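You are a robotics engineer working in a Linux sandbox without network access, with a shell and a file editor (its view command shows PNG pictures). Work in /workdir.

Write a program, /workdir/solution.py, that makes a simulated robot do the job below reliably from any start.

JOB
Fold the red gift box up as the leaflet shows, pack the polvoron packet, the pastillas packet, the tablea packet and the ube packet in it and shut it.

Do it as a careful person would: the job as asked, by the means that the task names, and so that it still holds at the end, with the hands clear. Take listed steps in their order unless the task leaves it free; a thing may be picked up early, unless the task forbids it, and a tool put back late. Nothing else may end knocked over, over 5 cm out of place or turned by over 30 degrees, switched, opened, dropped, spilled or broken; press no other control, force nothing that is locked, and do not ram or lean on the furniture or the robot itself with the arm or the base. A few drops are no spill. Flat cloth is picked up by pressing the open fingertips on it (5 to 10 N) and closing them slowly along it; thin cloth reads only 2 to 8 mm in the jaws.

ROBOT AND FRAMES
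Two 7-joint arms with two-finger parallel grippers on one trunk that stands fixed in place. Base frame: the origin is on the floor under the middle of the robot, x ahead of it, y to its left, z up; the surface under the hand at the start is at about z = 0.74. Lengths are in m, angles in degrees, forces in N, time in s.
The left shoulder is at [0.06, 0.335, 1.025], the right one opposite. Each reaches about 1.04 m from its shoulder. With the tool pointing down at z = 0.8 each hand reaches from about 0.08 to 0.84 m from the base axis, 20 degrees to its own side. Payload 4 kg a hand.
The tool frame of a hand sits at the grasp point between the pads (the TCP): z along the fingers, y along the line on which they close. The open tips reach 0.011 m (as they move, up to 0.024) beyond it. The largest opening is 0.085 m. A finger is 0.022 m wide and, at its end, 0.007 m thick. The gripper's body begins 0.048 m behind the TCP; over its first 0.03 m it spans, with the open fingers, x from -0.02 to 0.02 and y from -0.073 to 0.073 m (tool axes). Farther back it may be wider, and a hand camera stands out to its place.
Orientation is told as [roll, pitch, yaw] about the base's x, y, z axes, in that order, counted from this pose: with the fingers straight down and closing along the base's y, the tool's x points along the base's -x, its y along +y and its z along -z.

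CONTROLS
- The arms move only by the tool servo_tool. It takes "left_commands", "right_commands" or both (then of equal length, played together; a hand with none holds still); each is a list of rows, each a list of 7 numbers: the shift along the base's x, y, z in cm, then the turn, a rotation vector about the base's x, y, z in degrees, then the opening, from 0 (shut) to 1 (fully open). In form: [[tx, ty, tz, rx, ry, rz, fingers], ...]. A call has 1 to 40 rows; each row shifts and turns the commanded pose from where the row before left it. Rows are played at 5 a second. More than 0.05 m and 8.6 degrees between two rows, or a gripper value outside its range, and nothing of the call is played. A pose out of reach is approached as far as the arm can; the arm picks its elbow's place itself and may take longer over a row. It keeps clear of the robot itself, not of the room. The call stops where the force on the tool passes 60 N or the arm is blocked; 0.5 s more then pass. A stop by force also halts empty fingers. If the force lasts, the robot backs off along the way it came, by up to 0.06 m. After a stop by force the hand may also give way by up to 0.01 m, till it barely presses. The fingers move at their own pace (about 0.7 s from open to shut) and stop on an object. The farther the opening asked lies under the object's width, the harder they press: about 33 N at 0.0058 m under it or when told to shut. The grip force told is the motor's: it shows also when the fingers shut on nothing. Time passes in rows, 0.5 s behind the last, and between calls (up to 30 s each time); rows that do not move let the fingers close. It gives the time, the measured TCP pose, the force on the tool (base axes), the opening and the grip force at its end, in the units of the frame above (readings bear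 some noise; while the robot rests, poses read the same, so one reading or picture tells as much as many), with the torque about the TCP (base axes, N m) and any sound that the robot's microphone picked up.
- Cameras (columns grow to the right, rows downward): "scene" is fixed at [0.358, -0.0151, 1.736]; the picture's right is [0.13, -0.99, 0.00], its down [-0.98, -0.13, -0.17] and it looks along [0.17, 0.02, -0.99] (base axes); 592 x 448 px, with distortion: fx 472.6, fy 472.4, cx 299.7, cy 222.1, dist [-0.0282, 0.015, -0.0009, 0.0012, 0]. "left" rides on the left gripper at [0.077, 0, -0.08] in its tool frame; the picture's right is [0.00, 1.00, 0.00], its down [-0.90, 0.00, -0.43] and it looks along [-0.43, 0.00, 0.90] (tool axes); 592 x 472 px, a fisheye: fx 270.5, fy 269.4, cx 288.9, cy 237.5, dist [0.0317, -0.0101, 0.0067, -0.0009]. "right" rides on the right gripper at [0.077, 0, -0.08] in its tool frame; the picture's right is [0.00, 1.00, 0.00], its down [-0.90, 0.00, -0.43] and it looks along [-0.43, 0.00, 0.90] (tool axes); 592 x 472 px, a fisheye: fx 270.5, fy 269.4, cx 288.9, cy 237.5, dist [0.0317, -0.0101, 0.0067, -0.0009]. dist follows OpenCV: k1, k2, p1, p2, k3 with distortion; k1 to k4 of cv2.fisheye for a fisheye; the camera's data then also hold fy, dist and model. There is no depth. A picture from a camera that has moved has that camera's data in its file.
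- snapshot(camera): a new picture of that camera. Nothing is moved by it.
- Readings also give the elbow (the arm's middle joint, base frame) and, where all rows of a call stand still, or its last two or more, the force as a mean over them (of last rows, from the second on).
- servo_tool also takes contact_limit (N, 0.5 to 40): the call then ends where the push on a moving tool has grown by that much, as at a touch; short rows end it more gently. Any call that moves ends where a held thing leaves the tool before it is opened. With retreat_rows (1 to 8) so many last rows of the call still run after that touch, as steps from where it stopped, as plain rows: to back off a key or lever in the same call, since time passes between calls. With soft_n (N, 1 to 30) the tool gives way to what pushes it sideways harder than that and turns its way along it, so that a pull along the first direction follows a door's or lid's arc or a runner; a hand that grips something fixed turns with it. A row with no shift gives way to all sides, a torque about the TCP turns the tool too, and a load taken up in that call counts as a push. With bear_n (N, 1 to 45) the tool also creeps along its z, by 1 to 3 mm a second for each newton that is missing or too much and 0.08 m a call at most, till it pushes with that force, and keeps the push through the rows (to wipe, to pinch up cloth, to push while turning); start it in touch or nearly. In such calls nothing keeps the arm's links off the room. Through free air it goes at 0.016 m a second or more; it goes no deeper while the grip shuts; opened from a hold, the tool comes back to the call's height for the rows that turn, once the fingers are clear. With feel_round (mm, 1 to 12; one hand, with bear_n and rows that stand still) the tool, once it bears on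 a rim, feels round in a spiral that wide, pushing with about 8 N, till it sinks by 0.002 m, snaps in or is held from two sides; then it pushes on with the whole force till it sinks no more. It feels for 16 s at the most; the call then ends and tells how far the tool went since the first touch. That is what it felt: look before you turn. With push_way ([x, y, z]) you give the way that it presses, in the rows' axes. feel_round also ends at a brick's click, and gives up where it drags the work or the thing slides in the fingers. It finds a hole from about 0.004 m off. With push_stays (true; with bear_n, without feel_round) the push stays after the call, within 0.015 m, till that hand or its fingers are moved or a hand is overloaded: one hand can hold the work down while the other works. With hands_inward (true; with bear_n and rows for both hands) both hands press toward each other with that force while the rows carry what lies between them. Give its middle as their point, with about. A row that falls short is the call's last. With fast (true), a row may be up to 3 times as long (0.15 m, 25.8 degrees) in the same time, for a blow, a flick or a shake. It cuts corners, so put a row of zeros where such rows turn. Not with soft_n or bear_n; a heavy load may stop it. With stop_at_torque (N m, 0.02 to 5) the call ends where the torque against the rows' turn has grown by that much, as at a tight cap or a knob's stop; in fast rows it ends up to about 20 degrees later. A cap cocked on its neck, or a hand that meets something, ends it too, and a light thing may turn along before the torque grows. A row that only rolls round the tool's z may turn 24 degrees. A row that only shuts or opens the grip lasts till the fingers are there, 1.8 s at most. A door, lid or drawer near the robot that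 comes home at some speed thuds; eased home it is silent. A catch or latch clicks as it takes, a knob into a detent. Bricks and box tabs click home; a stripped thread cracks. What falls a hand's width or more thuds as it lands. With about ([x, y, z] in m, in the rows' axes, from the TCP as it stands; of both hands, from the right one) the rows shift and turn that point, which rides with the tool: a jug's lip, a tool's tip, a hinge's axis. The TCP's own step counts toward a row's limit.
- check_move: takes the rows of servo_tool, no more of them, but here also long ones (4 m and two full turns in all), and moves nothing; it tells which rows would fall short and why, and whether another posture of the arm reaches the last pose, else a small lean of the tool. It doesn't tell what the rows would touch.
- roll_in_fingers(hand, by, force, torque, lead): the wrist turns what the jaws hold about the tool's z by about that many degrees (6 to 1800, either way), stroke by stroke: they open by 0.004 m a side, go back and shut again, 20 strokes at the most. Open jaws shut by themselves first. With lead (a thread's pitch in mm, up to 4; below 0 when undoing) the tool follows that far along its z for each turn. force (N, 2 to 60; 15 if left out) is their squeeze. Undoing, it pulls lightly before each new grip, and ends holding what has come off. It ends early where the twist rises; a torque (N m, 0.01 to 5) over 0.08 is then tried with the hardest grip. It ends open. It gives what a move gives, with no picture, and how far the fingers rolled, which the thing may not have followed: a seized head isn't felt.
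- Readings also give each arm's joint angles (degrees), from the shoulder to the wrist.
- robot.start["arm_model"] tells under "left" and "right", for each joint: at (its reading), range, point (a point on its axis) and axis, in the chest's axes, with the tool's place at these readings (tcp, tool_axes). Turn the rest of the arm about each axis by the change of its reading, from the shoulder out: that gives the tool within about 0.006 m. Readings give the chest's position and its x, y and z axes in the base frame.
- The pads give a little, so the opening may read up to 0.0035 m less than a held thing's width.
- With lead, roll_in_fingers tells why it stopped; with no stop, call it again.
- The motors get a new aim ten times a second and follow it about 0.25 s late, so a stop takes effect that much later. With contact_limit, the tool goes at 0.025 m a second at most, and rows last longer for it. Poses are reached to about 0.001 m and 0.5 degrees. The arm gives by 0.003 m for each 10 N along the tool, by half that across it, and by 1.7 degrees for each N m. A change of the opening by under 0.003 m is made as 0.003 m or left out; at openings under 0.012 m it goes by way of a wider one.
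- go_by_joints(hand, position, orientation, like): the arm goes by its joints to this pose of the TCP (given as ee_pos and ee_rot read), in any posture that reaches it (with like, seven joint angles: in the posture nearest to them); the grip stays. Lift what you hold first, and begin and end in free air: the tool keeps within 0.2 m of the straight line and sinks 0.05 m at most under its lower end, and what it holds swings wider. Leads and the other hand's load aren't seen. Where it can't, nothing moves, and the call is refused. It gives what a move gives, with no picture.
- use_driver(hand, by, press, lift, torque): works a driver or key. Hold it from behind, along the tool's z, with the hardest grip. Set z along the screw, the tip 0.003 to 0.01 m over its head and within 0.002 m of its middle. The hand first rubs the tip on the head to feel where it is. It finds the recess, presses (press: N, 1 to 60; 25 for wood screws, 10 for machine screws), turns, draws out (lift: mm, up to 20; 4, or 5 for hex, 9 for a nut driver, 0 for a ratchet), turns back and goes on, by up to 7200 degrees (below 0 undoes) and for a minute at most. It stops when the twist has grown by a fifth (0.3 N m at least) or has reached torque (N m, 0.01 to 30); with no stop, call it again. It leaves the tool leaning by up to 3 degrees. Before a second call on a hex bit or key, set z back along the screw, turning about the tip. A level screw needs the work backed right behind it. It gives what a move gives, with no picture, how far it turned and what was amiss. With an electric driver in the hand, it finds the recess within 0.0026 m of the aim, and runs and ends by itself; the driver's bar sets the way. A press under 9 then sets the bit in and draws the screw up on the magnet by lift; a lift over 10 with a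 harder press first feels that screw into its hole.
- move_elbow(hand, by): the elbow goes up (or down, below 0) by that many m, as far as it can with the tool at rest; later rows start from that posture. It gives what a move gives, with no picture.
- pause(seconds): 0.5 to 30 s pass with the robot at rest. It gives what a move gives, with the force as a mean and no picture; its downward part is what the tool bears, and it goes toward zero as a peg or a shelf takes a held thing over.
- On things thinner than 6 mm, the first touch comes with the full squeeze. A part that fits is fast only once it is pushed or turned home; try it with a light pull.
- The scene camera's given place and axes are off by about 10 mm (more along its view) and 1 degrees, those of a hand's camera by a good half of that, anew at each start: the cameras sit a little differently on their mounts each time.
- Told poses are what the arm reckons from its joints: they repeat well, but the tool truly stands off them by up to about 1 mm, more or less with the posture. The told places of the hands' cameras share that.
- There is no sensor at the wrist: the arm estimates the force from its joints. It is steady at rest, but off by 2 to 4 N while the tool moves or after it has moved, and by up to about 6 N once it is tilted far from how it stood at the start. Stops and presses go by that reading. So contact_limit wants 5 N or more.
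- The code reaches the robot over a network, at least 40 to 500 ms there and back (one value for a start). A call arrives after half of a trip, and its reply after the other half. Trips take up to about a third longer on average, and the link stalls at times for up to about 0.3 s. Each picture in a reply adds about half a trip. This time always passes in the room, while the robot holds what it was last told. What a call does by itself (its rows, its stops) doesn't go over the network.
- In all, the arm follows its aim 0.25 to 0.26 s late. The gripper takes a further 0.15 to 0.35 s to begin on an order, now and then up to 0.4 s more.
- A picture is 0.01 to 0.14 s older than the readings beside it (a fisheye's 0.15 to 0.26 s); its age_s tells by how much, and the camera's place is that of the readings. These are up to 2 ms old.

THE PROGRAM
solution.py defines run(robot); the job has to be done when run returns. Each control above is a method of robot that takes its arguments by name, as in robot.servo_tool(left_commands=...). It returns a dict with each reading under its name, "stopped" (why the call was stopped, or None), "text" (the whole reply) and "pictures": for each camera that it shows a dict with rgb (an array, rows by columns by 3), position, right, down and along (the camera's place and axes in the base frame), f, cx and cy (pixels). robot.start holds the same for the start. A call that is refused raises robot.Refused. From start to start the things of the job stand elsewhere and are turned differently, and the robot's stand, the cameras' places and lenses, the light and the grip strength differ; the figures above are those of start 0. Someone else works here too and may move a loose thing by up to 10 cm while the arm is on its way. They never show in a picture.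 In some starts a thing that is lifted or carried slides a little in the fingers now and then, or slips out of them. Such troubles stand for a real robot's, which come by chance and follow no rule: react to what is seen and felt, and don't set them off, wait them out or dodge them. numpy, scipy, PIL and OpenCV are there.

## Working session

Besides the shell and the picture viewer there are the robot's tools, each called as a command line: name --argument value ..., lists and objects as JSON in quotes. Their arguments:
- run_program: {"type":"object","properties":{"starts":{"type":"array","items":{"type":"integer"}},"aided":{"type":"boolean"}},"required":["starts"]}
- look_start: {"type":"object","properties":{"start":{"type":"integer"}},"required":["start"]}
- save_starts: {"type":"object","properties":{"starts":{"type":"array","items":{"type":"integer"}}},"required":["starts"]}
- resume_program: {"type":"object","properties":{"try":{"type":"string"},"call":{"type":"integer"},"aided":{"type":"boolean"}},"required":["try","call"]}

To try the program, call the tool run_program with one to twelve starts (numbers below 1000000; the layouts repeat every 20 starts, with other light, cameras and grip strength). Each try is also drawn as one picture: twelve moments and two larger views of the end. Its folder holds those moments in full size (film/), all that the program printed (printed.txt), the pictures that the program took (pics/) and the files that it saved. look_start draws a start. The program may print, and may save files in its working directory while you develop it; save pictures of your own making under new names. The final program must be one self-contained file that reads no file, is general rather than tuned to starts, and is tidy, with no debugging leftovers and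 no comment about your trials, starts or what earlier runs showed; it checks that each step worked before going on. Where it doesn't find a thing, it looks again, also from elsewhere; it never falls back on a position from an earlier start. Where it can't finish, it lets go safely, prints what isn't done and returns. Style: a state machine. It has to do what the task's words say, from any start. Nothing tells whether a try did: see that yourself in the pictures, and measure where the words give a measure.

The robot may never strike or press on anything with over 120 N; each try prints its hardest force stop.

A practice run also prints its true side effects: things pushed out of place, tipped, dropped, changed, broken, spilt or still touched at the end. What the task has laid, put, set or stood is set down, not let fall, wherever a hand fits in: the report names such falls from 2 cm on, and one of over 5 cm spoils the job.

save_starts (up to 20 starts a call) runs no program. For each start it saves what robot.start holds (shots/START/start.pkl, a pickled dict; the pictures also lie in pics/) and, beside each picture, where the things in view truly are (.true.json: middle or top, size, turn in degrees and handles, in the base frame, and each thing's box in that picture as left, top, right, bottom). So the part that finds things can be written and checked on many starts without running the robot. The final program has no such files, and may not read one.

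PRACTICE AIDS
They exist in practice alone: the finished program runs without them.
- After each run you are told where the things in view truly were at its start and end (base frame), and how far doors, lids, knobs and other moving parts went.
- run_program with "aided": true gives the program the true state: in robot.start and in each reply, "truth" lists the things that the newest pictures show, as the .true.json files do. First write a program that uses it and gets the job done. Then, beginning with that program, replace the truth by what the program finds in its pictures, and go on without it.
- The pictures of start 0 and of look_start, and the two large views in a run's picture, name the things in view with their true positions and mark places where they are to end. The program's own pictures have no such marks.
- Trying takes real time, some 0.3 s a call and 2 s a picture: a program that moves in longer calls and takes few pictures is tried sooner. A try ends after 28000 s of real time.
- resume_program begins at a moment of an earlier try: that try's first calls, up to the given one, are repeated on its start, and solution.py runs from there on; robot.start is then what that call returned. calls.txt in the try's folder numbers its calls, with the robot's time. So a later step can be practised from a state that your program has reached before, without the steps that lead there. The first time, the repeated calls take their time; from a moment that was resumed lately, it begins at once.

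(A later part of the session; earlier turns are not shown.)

```bash
cd /workdir; wc -l src/*; cat src/1_geometry.py src/2_vision.py
```

```text
  163 src/1_geometry.py
  279 src/2_vision.py
  201 src/3_hands.py
  341 src/4_steps.py
   85 src/5_packets.py
  306 src/6_job.py
 1375 total
"""Fold the red gift box, pack the four packets in it and shut it.

Lengths are in mm, angles in degrees. Motions are written in the box's frame: u to its
right, v to its back (where the lid is), z up from the table. The hand on the +u side is
called "work" and the other one "hold"; mirroring the frame swaps the two.
"""
import re
from collections import Counter, namedtuple
from contextlib import suppress
from itertools import chain

import cv2
import numpy as np
from scipy import ndimage
from scipy.spatial.transform import Rotation

# ------------------------------------------------------------------------------ geometry

U, V, UP = np.eye(3)
HANDS = ("left", "right")
ROLES = ("work", "hold")
SIDE_SIGN = {"left": -1, "right": 1}
OPEN = 85
TABLE_HEIGHT = 740
CARD = 3


def sin(angle):
    return np.sin(np.radians(angle))


def cos(angle):
    return np.cos(np.radians(angle))


def unit(vector):
    return np.asarray(vector, float) / np.linalg.norm(vector)


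def rot(axis, angle):
    return cv2.Rodrigues(unit(axis) * np.radians(angle))[0]


def turn_between(start, end):
    """Rotation vector, in degrees, that takes one set of axes to another."""
    return Rotation.from_matrix(end @ start.T).as_rotvec(degrees=True)


def rectangle(u0, u1, v0, v1):
    return [(u0, v0), (u1, v0), (u1, v1), (u0, v1)]


def along_outline(corners, spacing):
    """Points round a polygon, at most `spacing` apart."""
    corners = np.array(corners, float)
    return np.vstack([np.linspace(a, b, int(np.linalg.norm(b - a) / spacing) + 1, endpoint=False)
                      for a, b in zip(corners, np.roll(corners, -1, axis=0))])


# A panel of the flat blank: the panel it hangs on, a point of its crease, the direction in
# which it leaves the crease, and its outline.
Panel = namedtuple("Panel", "parent crease outward outline")


def make_panels():
    panels = {
        "base": Panel(None, None, None, rectangle(-93.2, 93.2, -59, 59)),
        "front": Panel("base", (0, -59), (0, -1), rectangle(-90, 90, -121.3, -59)),
        "back": Panel("base", (0, 59), (0, 1), rectangle(-90, 90, 59, 121.9)),
        "lid": Panel("back", (0, 121.9), (0, 1), rectangle(-83, 83, 121.9, 236.6)),
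        "tuck": Panel("lid", (0, 236.6), (0, 1), [(-79, 236.6), (79, 236.6), (79, 275), (73, 289),
                                                  (59, 295), (-59, 295), (-73, 289), (-79, 275)]),
    }
    ear = np.array([(90, 61.5), (144.5, 61.5), (144.5, 105), (120, 119), (90, 119)])
    wing = [(81.7, 124), (90, 124), (104, 130), (119, 145), (137, 173), (137, 213), (85, 231), (81.7, 231)]
    for side, sign in SIDE_SIGN.items():
        for name, parent, crease, outline in (
                ("front ear", "front", 90, ear * (1, -1)),
                ("back ear", "back", 90, ear),
                ("wall", "base", 93.2, rectangle(93.2, 156.2, -60.5, 60.5)),
                ("rim", f"{side} wall", 156.2, rectangle(156.2, 163.1, -56.3, 56.3)),
                ("lining", f"{side} rim", 163.1, [(163.1, -56.3), (223.5, -54), (223.5, 54), (163.1, 56.3)]),
                ("wing", "lid", 81.7, wing)):
            panels[f"{side} {name}"] = Panel(parent, (sign * crease, 0), (sign, 0), np.array(outline) * (sign, 1))
    return panels


PANELS = make_panels()


def panel_frames(angles):
    """For each panel, the rotation and shift that take it from the flat blank to its place."""
    frames = {"base": (np.eye(3), UP * CARD / 2)}
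    for name, panel in PANELS.items():
        if panel.parent:
            axes, shift = frames[panel.parent]
            fold = rot((panel.outward[1], -panel.outward[0], 0), angles.get(name, 0))
            crease = np.array([*panel.crease, 0.0])
            frames[name] = axes @ fold, shift + axes @ (crease - fold @ crease)
    return frames


def box_frame(box):
    """Axes and origin of the box's frame in the robot's base frame; yaw 0 faces the robot."""
    return rot(UP, box["yaw"] - 90), np.array([box["x"], box["y"], box["z"]])


class Pose(namedtuple("Pose", "tcp axes opening")):
    """Place of the grasp point, tool axes (as columns) and opening of a hand."""

    def opened(self, opening):
        return self._replace(opening=opening)

    def shifted(self, *by):
        return self._replace(tcp=self.tcp + by)

    def backed(self, by):
        return self._replace(tcp=self.tcp - self.axes[:, 2] * by)

    def turned(self, point, axis, angle):
        turn = rot(axis, angle)
        return Pose(turn @ (self.tcp - point) + point, turn @ self.axes, self.opening)

    def mirrored(self):
        flip = np.diag([-1.0, 1, 1])
        return Pose(flip @ self.tcp, flip @ self.axes @ np.diag([1.0, -1, 1]), self.opening)


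def upright(yaw=0, lean=0, towards=U):
    """Axes of a hand that points down, its camera in front at yaw 0, and then leans over."""
    down = np.array([[0, -1, 0], [-1, 0, 0], [0, 0, -1.0]])
    return rot(np.cross(UP, towards), lean) @ rot(UP, yaw) @ down


def standing(direction, camera):
    """Axes of a hand that stands in `direction` from its tips, its camera towards `camera`."""
    z = -unit(direction)
    x = unit(camera - z * (z @ camera))
    return np.array([x, np.cross(z, x), z]).T


def tip_length(opening):
    """How far the fingertips reach beyond the grasp point: they swing on an arc."""
    return np.sqrt(57.5 ** 2 - (37 - (OPEN - opening) / 2) ** 2) - 33


def tips_at(point, axes, opening=0, offset=(0, 0, 0), foremost=None):
    """Pose that has the middle of the fingertips, moved by `offset` in tool axes, at a point.

    With `foremost`, the tips' leading corner in that direction comes level with the point.
    """
    point = np.array(point, float) - axes @ offset
    if foremost is not None:
        x, y, _ = np.abs(axes.T @ foremost)
        point -= foremost * (11 * x + (opening / 2 + 7) * y)
    return Pose(point - axes[:, 2] * tip_length(opening), axes, opening)


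def finger_at(point, axes, opening, which, depth=3.5):
    """Pose that has the tip of the finger lying in the direction `which` at a point."""
    return tips_at(point, axes, opening, (0, (opening / 2 + depth) * np.sign(axes[:, 1] @ which), 0))


# -------------------------------------------------------------------------------- vision

MOUNT_SPREAD = {"x": 6, "y": 6, "z": 6, "rx": 0.7, "ry": 0.7, "rz": 0.7}
MOUNT = {f"{hand} camera {axis}": spread for hand in HANDS for axis, spread in MOUNT_SPREAD.items()}
FINE = 2


# Pale and deep shades of each thing, as (redness, blueness).
SHADES = {"table": [(-0.08, -0.05), (-0.15, -0.08)],
          "card": [(0.24, -0.05), (0.4, -0.06), (0.55, -0.06)],
          "polvoron": [(0.01, -0.14), (0.02, -0.35)],
          "pastillas": [(0.02, 0.01), (0.12, 0.03), (0.22, 0.04)],
          "tablea": [(0.1, -0.11), (0.25, -0.23)],
          "ube": [(0.07, 0.13), (0.2, 0.3)]}


class View:
    """A hand camera's picture. `state` holds what is known of the box and the camera mounts."""

    def __init__(self, hand, picture):
        self.hand = hand
        self.picture = picture
        self.position = 1000 * np.array(picture["position"])
        self.axes = np.array([picture["right"], picture["down"], picture["along"]]).T
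        rgb = cv2.GaussianBlur(picture["rgb"].astype(np.float32), (0, 0), 0.8)
        red, green, blue = cv2.split(rgb)
        redness, blueness = (red - green) / (red + green + 20), (blue - green) / (blue + green + 20)
        gaps = [np.min([np.hypot(redness - r, blueness - b) for r, b in shades], axis=0) for shades in SHADES.values()]
        nearest = np.argmin(gaps, axis=0)
        self.dark = (rgb.max(axis=2) < 100) & (np.ptp(rgb, axis=2) < 14)
        self.colours = {name: (nearest == index) & ~self.dark for index, name in enumerate(SHADES)}
        self.box = self.find_card((red - green - 7) / (red + green + 10))

    def find_card(self, redness):
        """The red card; small red patches and dark places tell nothing about it."""
        fine = cv2.resize(redness, None, fx=FINE, fy=FINE, interpolation=cv2.INTER_CUBIC)
        red = cv2.morphologyEx((fine > 0.1).astype(np.uint8), cv2.MORPH_OPEN, np.ones((3, 3)))
        patches = cv2.findContours(red, cv2.RETR_EXTERNAL, cv2.CHAIN_APPROX_NONE)[0]
        areas = [cv2.contourArea(patch) for patch in patches]
        card = np.zeros_like(red)
        cv2.drawContours(card, [p for p, area in zip(patches, areas) if area > max(areas) / 4], -1, 1, -1)
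        return Silhouette(self, card, self.dark | (redness > 0.1))

    def patches(self, colour):
        """A mask for each patch of a colour that lies on the table or in the box, its print filled in."""
        mask = cv2.morphologyEx(self.colours[colour].astype(np.uint8), cv2.MORPH_OPEN, np.ones((3, 3)))
        mask = cv2.morphologyEx(mask, cv2.MORPH_CLOSE, np.ones((5, 5)))
        table = self.colours["table"]
        for outline in cv2.findContours(mask, cv2.RETR_EXTERNAL, cv2.CHAIN_APPROX_SIMPLE)[0]:
            if cv2.contourArea(outline) > 250:
                patch = cv2.fillConvexPoly(np.zeros_like(mask), cv2.convexHull(outline), 1)
                ring = cv2.dilate(patch, np.ones((17, 17))) > cv2.dilate(patch, np.ones((7, 7)))
                if (table | self.box.inside)[ring].mean() > 0.6:
                    yield cv2.dilate(patch, np.ones((3, 3))) & ~table | patch

    def project(self, points, state):
        mount = np.array([state[f"{self.hand} camera {axis}"] for axis in MOUNT_SPREAD])
        local = ((points - self.position) @ self.axes - mount[:3]) @ cv2.Rodrigues(np.radians(mount[3:]))[0]
        radius = np.hypot(local[..., 0], local[..., 1]) + 1e-9
        angle = np.minimum(np.arctan2(radius, local[..., 2]), 1.6)
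        lens = self.picture
        scale = angle * np.polyval([*lens["dist"][::-1], 1], angle ** 2) / radius
        return local[..., :2] * scale[..., None] * (lens["f"], lens["fy"]) + (lens["cx"], lens["cy"])

    def sample(self, image, points, state):
        """Values of an image of this view at points in the room; 0 where they are out of it."""
        pixels = self.project(points, state)
        return ndimage.map_coordinates(image.astype(np.float32), [pixels[..., 1], pixels[..., 0]], order=1)


class Silhouette:
    """Where a view shows a thing, where it surely does not, and how far the outline is."""

    def __init__(self, view, fine_mask, unknown):
        self.view = view
        self.inside = fine_mask[::FINE, ::FINE] > 0
        self.outside = ~self.inside & ~unknown
        inward, outward = (cv2.distanceTransform(m, cv2.DIST_L2, 5) for m in (fine_mask, 1 - fine_mask))
        self.distance = cv2.GaussianBlur(np.where(fine_mask, 0.5 - inward, outward - 0.5), (0, 0), 1) / FINE
        hidden = ndimage.binary_opening(~self.inside & unknown, iterations=2)
        self.trusted = ~ndimage.binary_dilation(hidden, iterations=4, border_value=1)

    def draw(self, faces, state):
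        """Mask of a shape's faces in this view, and the pixels of their points."""
        mask = np.zeros(self.inside.shape, np.uint8)
        pixels = self.view.project(np.vstack(faces), state)
        for face in np.split(np.round(pixels * 16).astype(np.int32), np.cumsum([len(f) for f in faces])[:-1]):
            cv2.fillPoly(mask, [face], 1, shift=4)
        return mask, pixels

    def outline_points(self, faces, state):
        """Indices of the shape's points that lie on its outline and are in plain view."""
        mask, pixels = self.draw(faces, state)
        mask = cv2.morphologyEx(mask, cv2.MORPH_CLOSE, np.ones((5, 5)))
        depth = cv2.GaussianBlur(mask.astype(np.float32), (0, 0), 1.5)
        depth, trusted = (ndimage.map_coordinates(image, pixels.T[::-1], order=1)
                          for image in (depth, self.trusted.astype(np.float32)))
        return np.flatnonzero((depth < 0.76) & (trusted > 0.9))

    def offsets(self, points, state):
        """Signed distances, in pixels, of points from the outline seen."""
        pixels = (self.view.project(points, state) + 0.5) * FINE - 0.5
        return ndimage.map_coordinates(self.distance, pixels.T[::-1], order=1, mode="nearest")


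def mismatch(shape, silhouettes, state):
    """Area in which a shape and its pictures disagree, as a share of the area seen."""
    faces = shape(state, rough=True)
    wrong = seen = 0
    for silhouette in silhouettes:
        drawn = silhouette.draw(faces, state)[0] > 0
        wrong += np.count_nonzero(drawn & silhouette.outside) + np.count_nonzero(silhouette.inside & ~drawn)
        seen += np.count_nonzero(silhouette.inside)
    return wrong / seen if seen else np.inf


def search(shape, silhouettes, state, steps):
    """Rough fit: vary the values named in `steps`, in ever smaller steps, to lessen the mismatch."""
    least = mismatch(shape, silhouettes, state)
    for scale in (1, 0.5, 0.25, 0.125):
        for _ in range(8):
            before = least
            for name, step in steps.items():
                for sign in (1, -1):
                    trial = {**state, name: state[name] + sign * step * scale}
                    wrong = mismatch(shape, silhouettes, trial)
                    if wrong < least - 3e-4:
                        state, least = trial, wrong
                        break
            if least == before:
                break
    return state


def refine(shape, silhouettes, state, spreads):
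    """Fine fit of the outline; `spreads` names the values to fit and how far off they may be.

    Returns the new state and the median distance, in pixels, that is left.
    """
    names = list(spreads)
    first = np.array([state[name] for name in names], float)
    stiffness = np.diag([4 / spread ** 2 for spread in spreads.values()])
    values = first.copy()
    left = np.zeros(0)

    def offsets(trial, chosen):
        trial = {**state, **dict(zip(names, trial))}
        points = np.vstack(shape(trial))
        return np.concatenate([s.offsets(points[which], trial) for s, which in zip(silhouettes, chosen)])

    for tolerance in (8, 8, 5, 5, 3, 3, 2, 1.5, 1.2, 1, 1, 1):
        current = {**state, **dict(zip(names, values))}
        chosen = [s.outline_points(shape(current), current) for s in silhouettes]
        left = offsets(values, chosen)
        slopes = np.array([offsets(values + step, chosen) - offsets(values - step, chosen)
                           for step in 0.2 * np.eye(len(names))]) / 0.4
        weighted = slopes / (1 + (left / tolerance) ** 2) ** 2
        values -= np.linalg.solve(weighted @ slopes.T + stiffness, weighted @ left + stiffness @ (values - first))
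    return {**state, **dict(zip(names, values))}, np.median(np.abs(left)) if len(left) > 15 else np.inf


def card_faces(spacing, layers):
    outlines = {name: along_outline(panel.outline, spacing) for name, panel in PANELS.items()}
    return [(name, np.column_stack([outline, np.full(len(outline), layer)]))
            for name, outline in outlines.items() for layer in layers]


ROUGH_FACES = card_faces(40, [0])
FINE_FACES = card_faces(7, [CARD / 2, -CARD / 4])


def box_shape(state, rough=False):
    """The faces of the box's panels, in the base frame."""
    axes, origin = box_frame(state)
    frames = panel_frames(state)
    return [face @ (axes @ frames[name][0]).T + (axes @ frames[name][1] + origin)
            for name, face in (ROUGH_FACES if rough else FINE_FACES)]


def fit_box(views, state, creases):
    """The box's place and the angles of these creases, and how badly that suits the views."""
    silhouettes = [view.box for view in views]
    place = {"x": 16, "y": 16, "yaw": 6}
    state = search(box_shape, silhouettes, state, place)
    for name in creases:
        trials = [{**state, name: angle} for angle in (state[name], *range(-15, 95, 15))]
        state = min(trials, key=lambda trial: mismatch(box_shape, silhouettes, trial) + 0.002 * (trial[name] != state[name]))
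    state = search(box_shape, silhouettes, state, {**place, **dict.fromkeys(creases, 12)})
    state = refine(box_shape, silhouettes, state, {**place, **dict.fromkeys(creases, 6)})[0]
    return state, mismatch(box_shape, silhouettes, state)


GRID_STEP = 5
GRID_CORNER = np.array([100, -750])
GRID = np.stack(np.meshgrid(np.arange(190), np.arange(300), indexing="ij"), -1) * GRID_STEP + GRID_CORNER


def seen_from_above(views, images, state, height=0):
    """For each cell of a grid over the table, in how many of the views' images it is set."""
    cells = np.dstack([GRID, np.full(GRID.shape[:2], state["z"] + height)])
    return sum(view.sample(image, cells, state) for view, image in zip(views, images))


def find_blank(views, state):
    """Rough place of the flat blank, or None if it is not in the views."""
    red = seen_from_above(views, [view.box.inside for view in views], state) > 0.5
    if red.sum() * GRID_STEP ** 2 < 50000:
        return None
    middle = np.median(GRID[red], axis=0)
    silhouettes = [view.box for view in views]
    guesses = [{**state, "x": middle[0] - 50 * cos(yaw), "y": middle[1] - 50 * sin(yaw), "yaw": yaw}
               for yaw in range(-180, 180, 15)]
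    guesses.sort(key=lambda guess: mismatch(box_shape, silhouettes, guess))
    fits = [search(box_shape, silhouettes, guess, {"x": 24, "y": 24, "yaw": 8}) for guess in guesses[:3]]
    best = min(fits, key=lambda fit: mismatch(box_shape, silhouettes, fit))
    return best if mismatch(box_shape, silhouettes, best) < 0.25 else None


def map_clearance(views, state):
    """For each cell of the grid, how far it is from whatever stands round the flat blank."""
    free = seen_from_above(views, [view.colours["table"] | view.box.inside for view in views], state) > 0.7
    free = ~ndimage.binary_opening(~free, iterations=1, border_value=1)
    return GRID_STEP * (ndimage.distance_transform_edt(free) - ndimage.distance_transform_edt(~free))


def free_place(clearance, box, wish):
    """The place nearest to the one wished for to which the box can slide without touching anything."""
    axes, origin = box_frame(box)
    outline = (np.vstack(box_shape(box))[::5] - origin) @ axes
    steps = np.arange(-160, 161, 10)
    shifts = np.stack(np.meshgrid(steps, steps), -1).reshape(-1, 1, 2)
    room = []
    for share in np.linspace(0, 1, 9):
        turned = outline @ rot(UP, box["yaw"] + share * (wish["yaw"] - box["yaw"]) - 90).T
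        cells = ((origin + turned)[:, :2] + share * shifts - GRID_CORNER) / GRID_STEP
        room.append(ndimage.map_coordinates(clearance, cells.transpose(2, 0, 1), order=1, mode="nearest"))
    intrusion = np.max(np.minimum(room[0], 14) - np.array(room), axis=(0, 2)).clip(0)
    places = origin[:2] + shifts[:, 0]
    x, y = places[np.argmin(np.linalg.norm(places - (wish["x"], wish["y"]), axis=1) + 12 * intrusion)]
    return {**box, "x": x, "y": y, "yaw": wish["yaw"]}


# Length, width and height of each packet, in the order in which they are packed.
PACKETS = {"polvoron": (62, 40, 22), "pastillas": (60, 36, 20), "tablea": (52, 36, 24), "ube": (64, 32, 18)}
CUBE_FACES = [np.insert(along_outline(rectangle(-0.5, 0.5, -0.5, 0.5), 0.13), axis, level, axis=1) + UP / 2
              for axis in range(3) for level in (-0.5, 0.5)]


def packet_shape(state, rough=False):
    """The faces of a packet, in the base frame; its length lies along the u of its own frame."""
    axes, origin = box_frame(state)
    return [(face[::8] if rough else face) * state["size"] @ axes.T + origin for face in CUBE_FACES]


def find_packet(views, box, name):
    """Place, turn and size as it lies of a packet near the box, or None if no view shows it well."""
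    length, width, height = PACKETS[name]
    cells = np.dstack([GRID, np.full(GRID.shape[:2], box["z"] + 0.7 * height)])
    best, least = None, 0.25
    for view in views:
        for patch in view.patches(name):
            footprint = GRID[view.sample(patch, cells, box) > 0.5]
            if not 0.4 < len(footprint) * GRID_STEP ** 2 / (length * width) < 2.6:
                continue
            x, y = footprint.mean(axis=0)
            if abs(x - box["x"]) > 330 or abs(y - box["y"]) > 600:
                continue
            seen = [Silhouette(view, cv2.resize(patch, None, fx=FINE, fy=FINE), view.dark)]
            for size, doubt in (((length, width, height), 0), ((length, height, width), 0.05)):
                fit = min(({**box, "x": x, "y": y, "yaw": yaw, "size": size} for yaw in range(-90, 90, 15)),
                          key=lambda guess: mismatch(packet_shape, seen, guess))
                fit = search(packet_shape, seen, fit, {"x": 4, "y": 4, "yaw": 8})
                fit = refine(packet_shape, seen, fit, {"x": 4, "y": 4, "yaw": 8})[0]
                wrong = mismatch(packet_shape, seen, fit) + doubt
                if wrong < least:
                    best, least = fit, wrong
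    return best
```

```bash
cd /workdir; cat src/3_hands.py
```

```text
# -------------------------------------------------------------------------------- motion

TOOL_AT_ZERO = np.diag([-1.0, 1, -1])
ARM_POSTURE = [-30, 35, -55, 85, 10, 70, 90]
MAX_ROWS = 40


class Setback(Exception):
    """A step did not go as planned; the hands must be freed and the work looked at again."""


class Hands:
    """Moves the two hands by poses in the box's frame, which `side` = -1 mirrors."""

    def __init__(self, robot):
        self.robot = robot
        self.reading = robot.start
        self.aims = {hand: self.measured(hand) for hand in HANDS}
        self.side, self.axes, self.origin = 1, np.eye(3), np.zeros(3)
        self.clicks = 0

    def face(self, box, side):
        axes, self.origin = box_frame(box)
        self.side, self.axes = side, axes @ np.diag([side, 1.0, 1])

    def hand(self, role):
        return "right" if (role == "work") == (self.side > 0) else "left"

    def to_base(self, pose):
        return Pose(self.origin + self.axes @ pose.tcp, self.axes @ pose.axes * (1, self.side, 1), pose.opening)

    def to_box(self, pose):
        return Pose((pose.tcp - self.origin) @ self.axes, self.axes.T @ pose.axes * (1, self.side, 1), pose.opening)

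    def measured(self, hand):
        turn = Rotation.from_euler("xyz", self.reading[f"{hand}_ee_rot"], degrees=True).as_matrix()
        return Pose(1000 * np.array(self.reading[f"{hand}_ee_pos"]), turn @ TOOL_AT_ZERO,
                    1000 * self.reading[f"{hand}_grip_width"])

    def aim(self, role):
        return self.to_box(self.aims[self.hand(role)])

    def lag(self, role):
        """How far a hand stands off its aim, as a load holds it back."""
        return self.to_box(self.measured(self.hand(role))).tcp - self.aim(role).tcp

    def is_held_back(self, role, direction, by):
        return self.lag(role) @ direction < -by

    def force(self, role):
        return np.array(self.reading[f"{self.hand(role)}_wrist_force"]) @ self.axes

    def width(self, role):
        return self.measured(self.hand(role)).opening

    def settle(self, *hands):
        """Count further moves from where the hands really are."""
        for hand in hands:
            self.aims[hand] = self.measured(hand).opened(self.aims[hand].opening)

    def track(self, hand, way, step, turn):
        """The poses of a way, with more between them so that no stride is too long."""
        last, poses = self.aims[hand], []
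        for pose in map(self.to_base, way):
            shift, swing = pose.tcp - last.tcp, turn_between(last.axes, pose.axes)
            count = int(max(np.linalg.norm(shift) / step, np.linalg.norm(swing) / turn)) + 1
            for share in np.arange(1, count + 1) / count:
                poses.append(Pose(last.tcp + share * shift,
                                  Rotation.from_rotvec(share * swing, degrees=True).as_matrix() @ last.axes,
                                  last.opening + share * (pose.opening - last.opening)))
            last = pose
        return poses

    def tracks(self, hold, work, step, turn):
        tracks = {self.hand(role): self.track(self.hand(role), way, step, turn)
                  for role, way in (("hold", hold), ("work", work)) if way}
        length = max(map(len, tracks.values()))
        return {hand: track + track[-1:] * (length - len(track)) for hand, track in tracks.items()}

    @staticmethod
    def rows(start, poses):
        return [[*map(float, (pose.tcp - last.tcp) / 10), *map(float, turn_between(last.axes, pose.axes)),
                 float(np.clip(pose.opening / OPEN, 0, 1))] for last, pose in zip([start, *poses], poses)]

    def go(self, hold=None, work=None, step=35, turn=7.5, touch=None, free=False):
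        """Move through the poses given for each role.

        With `touch` (N) the move ends at a contact, and the result tells if there was one.
        `free` says that it ends in free air, where a drift of the aims can be taken out.
        """
        tracks = self.tracks(hold, work, step, turn)
        moving = list(tracks)
        limit = {"contact_limit": touch} if touch else {}
        while any(tracks.values()):
            commands = {f"{hand}_commands": self.rows(self.aims[hand], track[:MAX_ROWS])
                        for hand, track in tracks.items()}
            self.reading = self.robot.servo_tool(**commands, **limit)
            for hand, track in tracks.items():
                self.aims[hand] = track[:MAX_ROWS][-1]
            text, stopped = self.reading["text"], self.reading["stopped"]
            self.clicks += text.count("click")
            played = MAX_ROWS
            if stopped and "left the tool" in text:
                # Card that slides over a finger is taken for a loss too, and both hands go slack.
                played = int(re.search(r"stopped in row (\d+)", text)[1]) - 1
                length = max(map(len, tracks.values()))
                tracks = {hand: tracks.get(hand, [self.aims[hand]] * length) for hand in HANDS}
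                self.settle(*HANDS)
            elif stopped or "short by" in text:
                self.settle(*tracks)
                if stopped and touch:
                    return True
                raise Setback(stopped or "a pose was out of reach")
            tracks = {hand: track[played:] for hand, track in tracks.items()}
        if free:
            self.settle(*moving)
        return False

    def wrist_flipped(self, role):
        return self.reading[f"{self.hand(role)}_joint angles"][5] < 0

    def unwind(self, role, pose):
        """Rise to the height of a pose and go there by the joints, into the arm's usual posture."""
        rise = max(0, pose.tcp[2] - self.aim(role).tcp[2])
        with suppress(Setback):
            self.go(**{role: [self.aim(role).shifted(0, 0, rise)]})
        hand, pose = self.hand(role), self.to_base(pose)
        angles = Rotation.from_matrix(pose.axes @ TOOL_AT_ZERO).as_euler("xyz", degrees=True)
        self.reading = self.robot.go_by_joints(hand=hand, position=(pose.tcp / 1000).tolist(),
                                               orientation=angles.tolist(), like=ARM_POSTURE)
        self.settle(hand)

    def expect_grip(self, role, least, most, what):
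        if not least <= self.width(role) <= most:
            raise Setback(f"{what} is not in the fingers")

    def press(self, role, pose, force, sideways=(0, 0), give=0.38):
        """Bear down with a force on something that a pose just touches (`give`: mm per N)."""
        self.go(**{role: [pose.shifted(0, 0, 40)]}, free=True)
        self.go(**{role: [pose.shifted(0, 0, 6)]}, step=15)
        unloaded = self.force(role)
        self.go(**{role: [pose.shifted(0, 0, -0.6 * give * force)]}, step=5)
        for _ in range(2):
            missing = (*sideways, force) - (self.force(role) - unloaded)
            self.go(**{role: [self.aim(role).shifted(*(-missing * (0.45, 0.45, give)))]}, step=4)
        if (self.force(role) - unloaded)[2] < force / 2:
            raise Setback("there was nothing to press on")

    def force_down(self, role, pose, most, give=0.4):
        """Bring a hand down to a pose against friction, with `most` N; tell how high above it stays."""
        depth = 0
        for _ in range(8):
            self.go(**{role: [pose.shifted(0, 0, -depth)] * 2}, step=4)
            short = self.lag(role)[2] - depth
            further = min(short, give * (most - self.force(role)[2]))
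            if further < 1:
                break
            depth += further + 0.5
        return short


class Rehearsal(Hands):
    """Goes through steps without moving, to ask the robot whether their poses are in reach."""

    def __init__(self, hands):
        self.__dict__.update(hands.__dict__)
        self.aims = dict(hands.aims)
        self.way = [dict(hands.aims)]

    def go(self, hold=None, work=None, **_):
        tracks = self.tracks(hold, work, 60, 15)
        for poses in zip(*tracks.values()):
            self.aims.update(zip(tracks, poses))
            self.way.append(dict(self.aims))
        self.clicks += 1
        return False

    def is_held_back(self, role, direction, by):
        return True

    def expect_grip(self, role, least, most, what):
        pass

    def press(self, role, pose, force, sideways=(0, 0), give=0.38):
        self.go(**{role: [pose]})

    def force_down(self, role, pose, most, give=0.4):
        self.go(**{role: [pose]})
        return 0

    def in_reach(self):
        strides = [max(max(np.linalg.norm(b[hand].tcp - a[hand].tcp) / 4,
                           np.linalg.norm(turn_between(a[hand].axes, b[hand].axes))) for hand in HANDS)
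                   for a, b in zip(self.way, self.way[1:])]
        covered = np.cumsum(strides)
        picks = np.unique(np.searchsorted(covered, np.linspace(0, covered[-1], MAX_ROWS)))
        commands = {f"{hand}_commands": self.rows(self.way[0][hand], [self.way[i + 1][hand] for i in picks])
                    for hand in HANDS}
        return "fall short" not in self.robot.check_move(**commands)["text"]
```

```bash
cd /workdir; cat src/4_steps.py
```

```text
# --------------------------------------------------------------------------------- steps
# A crease keeps a good half of the angle that it has been bent by, so every panel is bent
# well past the angle at which it is to stay. Steps begin and end with the hands near PARK.

PARK = tips_at((200, 0, 170), upright(-90, 40), OPEN)
FRONT_CREASE = np.array([0, -59, CARD / 2])


def on_panel(angles, name, u, v, above=0):
    """Place of the blank's point (u, v) and axes of its panel, with the creases at `angles`."""
    axes, shift = panel_frames(angles)[name]
    return shift + axes @ (u, v, above), axes


def under_front(angle, radius):
    """Shut fingertips on the outer face of the front wall, `radius` from its crease."""
    point = on_panel({"front": angle}, "front", 25, -59 - radius, -CARD / 2)[0]
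    return tips_at(point, upright(0, np.interp(angle, (44, 100), (0, 28)), (0.3, -1, 0)), 0, (-11, 0, 0))


BASE_FROM_BEHIND = tips_at((10, 10, CARD), upright(0, 28, V), OPEN, foremost=-UP)


def reach_for_front(hands):
    hands.go(hold=[BASE_FROM_BEHIND.shifted(-20, 0, 80)], work=[under_front(0, 71).shifted(0, 0, 80)], free=True)


def peel_front(hands):
    """Push on the front edge and raise it by friction, so that it stays a little off the table."""
    for _ in range(3):
        hands.go(work=[under_front(0, 71).shifted(0, 0, 10)], free=True)
        hands.go(work=[under_front(0, 69).shifted(0, 0, -1.5)], step=5)
        hands.go(work=[under_front(0, 49).shifted(0, 0, -1.5)], step=3)
        hands.go(work=[under_front(angle, 49).shifted(0, 0, 5 * sin(angle)) for angle in range(1, 31)])
        raised = hands.is_held_back("work", V, 5)
        hands.go(work=[under_front(28, 72), under_front(12, 73), under_front(0, 72)], step=8)
        if raised:
            return
    raise Setback("the front edge slips off the fingertip")


def fold_front(hands):
    """Hold the base down, peel the front edge up with a fingertip and push the wall over."""
    hands.press("hold", BASE_FROM_BEHIND, 30, sideways=(0, 4))
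    peel_front(hands)
    hands.go(work=[under_front(0, 53)], step=4)
    hands.go(work=[under_front(angle, np.interp(angle, (4, 44), (53, 48)))
                   for angle in (*range(4, 45, 4), *range(50, 137, 6))])
    hands.go(work=[under_front(angle, 50) for angle in range(124, 50, -12)]
             + [under_front(50, 56), under_front(50, 56).shifted(0, -10, 70)])
    hands.go(hold=[BASE_FROM_BEHIND.shifted(0, 0, 15), BASE_FROM_BEHIND.shifted(-30, 0, 110)])


def front_grip(angle, lean):
    """Pinch on the front wall, left of its thumb notch."""
    return tips_at((-32, -59, 28), upright(90, lean, -U)).turned(FRONT_CREASE, U, 90 - angle)


def above_front(angle, lean):
    return front_grip(angle, lean).shifted(0, (angle - 90) / 2, 55).opened(50)


def take_front(hands, angle, lean):
    grip = front_grip(angle, lean)
    hands.go(hold=[above_front(angle, lean).shifted(-20, 0, 30), above_front(angle, lean)], free=True)
    hands.go(hold=[grip.opened(50)], step=12)
    hands.go(hold=[grip.opened(10), grip, grip, grip])
    hands.expect_grip("hold", 1.5, 7, "the front wall")


def leave_front(hands, angle, lean):
    grip = front_grip(angle, lean).opened(50)
    hands.go(hold=[grip, grip, grip, above_front(angle, lean), above_front(angle, lean).shifted(-20, 0, 30)])


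def slide_box(hands, box, goal):
    """Take the box by its front wall and slide it to another place on the table."""
    take_front(hands, box["front"], 0)
    hands.face(goal, hands.side)
    hands.go(hold=[front_grip(box["front"], 0)], step=10, turn=3)
    leave_front(hands, box["front"], 0)


def rolled(pose, share):
    """A pose that rides with the blank while its work side is tipped up."""
    return pose.turned(np.array([-120, 0, 0]), V, -14 * share).shifted(0, 0, 5 * share)


def back_ear_grip(wall, ear=None):
    """Pinch on the back ear; bending the ear keeps the hand clear of the table and the lid."""
    ear = np.interp(wall, (15, 60, 110, 165), (36, 15, -5, -42)) if ear is None else ear
    point, axes = on_panel({"back": wall, "right back ear": ear}, "right back ear", 108, 96)
    return tips_at(point, standing(axes @ (cos(25), sin(25), 0), axes[:, 1]))


BASE_OVER_FRONT = tips_at((-10, -25, CARD), upright(0, 25, -V), OPEN, foremost=-UP)


def fold_back(hands, box):
    """Tip the blank to get hold of a back ear, then hold the base down and swing the wall over."""
    front = box["front"] - 4
    grip, ear = front_grip(front, 0), rolled(back_ear_grip(0, 18), 1)
    take_front(hands, box["front"], 0)
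    hands.go(hold=[rolled(grip, share) for share in (0, 0.3, 0.6, 1)])
    hands.go(work=[ear.backed(70).shifted(0, 0, 30).opened(55), ear.backed(60).opened(55)], free=True)
    hands.go(work=[ear.opened(55)], step=15)
    hands.go(work=[ear.opened(10), ear, ear, ear])
    hands.expect_grip("work", 1.5, 7, "the back ear")
    shares = (0.75, 0.5, 0.25, 0)
    hands.go(hold=[rolled(grip, share) for share in shares],
             work=[rolled(back_ear_grip(14 * (1 - share), 36 - 18 * share), share) for share in shares])
    leave_front(hands, front, 0)
    hands.go(hold=[BASE_OVER_FRONT.shifted(0, -15, 100), BASE_OVER_FRONT.shifted(0, 0, 65)])
    hands.press("hold", BASE_OVER_FRONT, 32)
    hands.go(work=[back_ear_grip(angle) for angle in range(20, 141, 5)])
    for top in (144, 148, 152):
        hands.go(work=[back_ear_grip(top)])
        if np.linalg.norm(hands.force("work")) > 20:
            break
    hands.go(work=[back_ear_grip(angle) for angle in np.linspace(top - 7, 86, 9)])
    ear = back_ear_grip(86).opened(50)
    hands.go(work=[ear, ear, ear, ear.backed(70)])
    hands.go(hold=[BASE_OVER_FRONT.shifted(0, 0, 15), BASE_OVER_FRONT.shifted(0, -15, 100)])


def behind_ear(wall, wall_angle, angle, gap=0):
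    """Shut fingertips on the outer face of an ear."""
    name = f"right {wall} ear"
    point, axes = on_panel({wall: wall_angle, name: angle}, name, 130, 79 if wall == "back" else -89, -CARD / 2 - gap)
    angles, u, v = {"back": ((20, 90, 170), (0.7, 0.4, 0.2), (0.05, -0.1, -0.35)),
                    "front": ((0, 90, 170), (0.25, 0.3, 0.25), (-0.2, 0, 0.2))}[wall]
    direction = (np.interp(angle, angles, u), np.interp(angle, angles, v), 1)
    return tips_at(point, standing(direction, -V), foremost=axes[:, 2])


def fold_ear(hands, wall, wall_angle):
    """Push an ear in as far as it goes, so that it stays about square to its wall."""
    first = -18 if wall == "back" else -5
    start = behind_ear(wall, wall_angle, first, 12)
    near = start.shifted(60, 0, 25) if wall == "back" else start.shifted(20, -10, 60)
    hands.go(work=[near.shifted(30, 0, 60), near], free=True)
    hands.go(work=[start], step=25)
    hands.go(work=[behind_ear(wall, wall_angle, angle) for angle in np.linspace(first, 166, 18)])
    end = behind_ear(wall, wall_angle, 75, 5)
    hands.go(work=[behind_ear(wall, wall_angle, angle) for angle in np.linspace(154, 75, 7)] + [end, end.backed(70)])


def hold_front_upright(hands, box):
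    take_front(hands, box["front"], 18)
    hands.go(hold=[front_grip(angle, 18) for angle in np.linspace(box["front"], 90, 5)])


def fold_ears(hands, box, walls=("back", "front")):
    hold_front_upright(hands, box)
    for wall in walls:
        fold_ear(hands, wall, box["back"] if wall == "back" else 90)
    hands.go(hold=[front_grip(angle, 18) for angle in np.linspace(90, box["front"], 5)])
    leave_front(hands, box["front"], 18)


def ears_grip(share, u=-90):
    """Pinch on the tips of both ears; lowering it (share 1) draws the back wall upright."""
    return tips_at((u, 17 - 13 * share, 33 - 22 * share), upright(180, 40 - 25 * share, -V))


def take_ears(hands, box):
    """Hold the front and back walls upright by their ears on the hold side."""
    hands.face(box, -hands.side)
    hold_front_upright(hands, box)
    wide, grip = ears_grip(0, -94).mirrored().opened(40), ears_grip(0, -91).mirrored()
    hands.go(work=[wide.shifted(20, 0, 90), wide.shifted(0, 0, 60)], step=25, free=True)
    hands.go(work=[wide], step=20)
    hands.go(work=[grip.opened(12), grip, grip, grip])
    hands.expect_grip("work", 1.5, 9, "the pair of ears")
    hands.go(work=[ears_grip(share).mirrored() for share in (0.25, 0.5, 0.75, 1)], step=4)
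    low = ears_grip(1).shifted(0, 0, -3.5)
    low = low.shifted(0, 0, hands.force_down("work", low.mirrored(), 48) + 2.5)
    hands.go(work=[low.mirrored()], step=4)
    leave_front(hands, 90, 18)
    hands.face(box, -hands.side)
    return low


WALL_GRIP = tips_at((-89.8, -12, 40), upright(0, 8, -V), 10).opened(0)


def take_wall(hands):
    """Pinch the finished side wall on the hold side."""
    hands.go(hold=[WALL_GRIP.shifted(-30, -15, 100).opened(40), WALL_GRIP.backed(50).opened(40)], free=True)
    hands.go(hold=[WALL_GRIP.opened(40)], step=15)
    hands.go(hold=[WALL_GRIP.opened(14), WALL_GRIP, WALL_GRIP, WALL_GRIP])
    hands.expect_grip("hold", 6, 15, "the side wall")
    return WALL_GRIP


def let_go(hands, grip):
    grip = grip.opened(40)
    hands.go(hold=[grip, grip, grip, grip.shifted(0, -5, 40), grip.shifted(-20, -15, 90)])


def inner_finger(u, z, opening, lean):
    return finger_at((u, 0, z), upright(0, lean), opening, -U)


# u, z, opening and lean that lift the side flap, curl it over the ears and take it astride.
SIDE_UP = [(186, 55, 0, 42), (160, 84, 35, 35), (128, 100, 65, 28), (92, 104, 75, 22)]
SIDE_OVER = [(66, 96, 75, 15), (54, 75, 72, 12), (49, 58, 55, 8)]
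SIDE_AGAIN = [(100, 130, OPEN, 42), (80, 90, OPEN, 42), (52, 94, OPEN, 36), (25, 88, OPEN, 25), (49, 58, 55, 8)]
SIDE_DOWN = [(53, 42, 42, 3), (61, 24, 31, 0), (62, 7, 30, 0)]


def curl_side(hands, grip):
    """Tip the box to get a finger under a flat side flap, and roll the flap over the ears."""
    def tipped(angle):
        return grip.turned(np.array([-93, 0, 0]), V, -angle).shifted(0, 0, angle / 3)

    hands.go(hold=[tipped(angle) for angle in (3, 6, 9, 11)])
    hands.go(work=[inner_finger(245, 110, 0, 42)], free=True)
    hands.go(work=[inner_finger(240, 36, 0, 42), inner_finger(203, 27, 0, 42)], step=12)
    hands.go(hold=[tipped(angle) for angle in (9, 6, 3, 0)])
    hands.go(work=[inner_finger(*key) for key in SIDE_UP], step=8)
    hands.go(work=[inner_finger(*key) for key in SIDE_OVER], step=6)


def gather_side(hands):
    """Take a flap that is curled already between the open fingers."""
    hands.go(work=[inner_finger(*SIDE_AGAIN[0])] * 3, free=True)
    hands.go(work=[inner_finger(*key) for key in SIDE_AGAIN[1:]], step=6)


def seat_tabs(hands):
    """Squeeze the lining against its wall, work its tabs into the slots and press them home."""
    hands.go(work=[inner_finger(*key) for key in SIDE_DOWN], step=5)
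    for opening, z in ((24, 8), (20, 9), (16, 9), (12, 9), (7, 9)):
        hands.go(work=[inner_finger(min(91.5 - opening, 83), z, opening, 0)] * 3)
    squeeze = hands.aim("work")
    hands.go(work=[squeeze.shifted(0, 0, -16)] * 18 + [squeeze], step=4)
    rim = tips_at((89, 0, 66), upright())
    hands.go(work=[squeeze.opened(36)] * 3 + [tips_at((90, 0, 85), upright(), 36)] + [rim.shifted(0, 0, 24)] * 3,
             free=True)
    hands.go(work=[rim.shifted(0, 0, 6)])
    hands.go(work=[rim.shifted(0, 0, -11)], step=3)
    hands.go(work=[rim.shifted(0, 0, 10), rim.shifted(10, -10, 60)])


def fold_side(hands, grip, curled):
    """Fold a side flap in and lock it; tell if its tabs have clicked."""
    clicks = hands.clicks
    for again in (curled, True, True):
        if again:
            gather_side(hands)
        else:
            curl_side(hands, grip)
        seat_tabs(hands)
        if hands.clicks > clicks:
            break
    let_go(hands, grip)
    return hands.clicks > clicks


def tuck_grip(box, angle):
    point, axes = on_panel({**box, "tuck": angle}, "tuck", 54, 264)
    return tips_at(point, standing(axes @ (cos(28), sin(28), 0), axes[:, 1]))


def crease_tuck(hands, box):
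    """Pinch the tuck flap from the side and bend it forward."""
    grip = tuck_grip(box, box["tuck"])
    hands.go(work=[grip.backed(100).opened(45), grip.backed(60).opened(45)], free=True)
    hands.go(work=[grip.opened(45)], step=20)
    hands.go(work=[grip.opened(10), grip, grip, grip])
    hands.expect_grip("work", 1.5, 7, "the tuck flap")
    hands.go(work=[tuck_grip(box, angle) for angle in (*np.linspace(box["tuck"], 119, 18), *np.linspace(112, 60, 8))])
    grip = tuck_grip(box, 60).opened(40)
    hands.go(work=[grip, grip, grip, grip.backed(70)])


def at_wing(box, u, above, opening, swing):
    point, axes = on_panel(box, "lid", u, 160, above)
    direction = axes @ (cos(swing) * cos(15), sin(15), -sin(swing) * cos(15))
    return finger_at(point, standing(direction, axes[:, 1]), opening, axes[:, 2])


# u, height over the lid, opening and swing of the finger that sweeps a wing onto the lid.
WING_SWEEP = [(116, -20, 32, 22), (114, -4, 32, 22), (111, 14, 32, 20), (101, 27, 32, 15), (85, 33, 32, 8),
              (68, 33, 32, 2), (54, 32, 32, 0), (48, 22, 21, 0), (47, 10, 8, 0)]


def crease_wing(hands, box):
    """Sweep a wing in and squeeze it flat on the lid; it springs back to a right angle."""
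    start = at_wing(box, 150, -22, 32, 22)
    hands.go(work=[start.shifted(60, 0, 40), start], free=True)
    hands.go(work=[at_wing(box, *key) for key in WING_SWEEP + WING_SWEEP[-1:] * 3], step=6)
    back_out = [WING_SWEEP[i] for i in (7, 6, 6, 5, 4)] + [(150, 33, 32, 8)]
    hands.go(work=[at_wing(box, *key) for key in back_out], step=10)


RIM_PRESS = tips_at((-88, 0, 66), upright(90, 88, -U), 60, foremost=-UP)
LID_U = -20


def behind_lid(lid, down, lean, opening):
    """The rear fingertip on the lid, `down` from the tuck flap's crease."""
    point = on_panel({"back": 90, "lid": lid}, "lid", LID_U, 236.6 - down, -CARD / 2)[0]
    return finger_at(point, upright(-90, lean, V), opening, V, depth=0)


def astride(lid, tuck, down, out):
    """One fingertip on the lid and one on the tuck flap, so far from the crease between them."""
    angles = {"back": 90, "lid": lid, "tuck": tuck}
    rear = on_panel(angles, "lid", LID_U, 236.6 - down, -CARD / 2)[0]
    front = on_panel(angles, "tuck", LID_U, 236.6 + out, -CARD / 2)[0]
    span = front - rear
    return tips_at((rear + front) / 2, upright(-90, np.degrees(np.arctan2(span[2], -span[1])), V),
                   np.linalg.norm(span))


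TUCK_IN = [(46, 59, 20, 40), (47, 70, 24, 40), (50, 82, 28, 40), (53, 94, 33, 39), (56, 104, 38, 38),
           (58, 112, 42, 37), (62, 114, 44, 35), (66, 113, 46, 32), (70, 110, 48, 29), (74, 106, 50, 25),
           (78, 101, 50, 20)]


def shut_lid(hands, box):
    """Bring the lid down while the front finger steers the tuck flap in behind the front wall."""
    hands.go(hold=[RIM_PRESS.backed(60).shifted(0, 0, 55)])
    hands.press("hold", RIM_PRESS, 20, give=0.6)
    first = min(box["back"] + box["lid"] - 90, 46)
    start, *pushes = [behind_lid(lid, np.interp(lid, (-19, 0), (15, 20)), np.interp(lid, (-19, 46), (10, 25)), OPEN)
                      for lid in np.linspace(first, 46, 8)]
    start = start.shifted(0, 12, 0)
    hands.go(work=[start.shifted(150, -20, 100), start.shifted(0, 0, 80)], free=True)
    hands.go(work=[start], step=15)
    hands.go(work=pushes, step=10)
    hands.go(work=[pushes[-1].opened(opening) for opening in (70, 58, 58)])
    for key in TUCK_IN:
        hands.go(work=[astride(*key)] * 2, step=5)
    hands.go(work=[behind_lid(79, 50, -5, 60)] + [behind_lid(lid, 50, 0, 80) for lid in (80, 85, 90, 95)], step=4)
    hands.go(work=[behind_lid(95, 50, 0, 80).shifted(0, 0, up) for up in (12, 80)], step=10)
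    hands.go(hold=[RIM_PRESS.shifted(0, 0, 15), RIM_PRESS.backed(50).shifted(0, 0, 50)])
```

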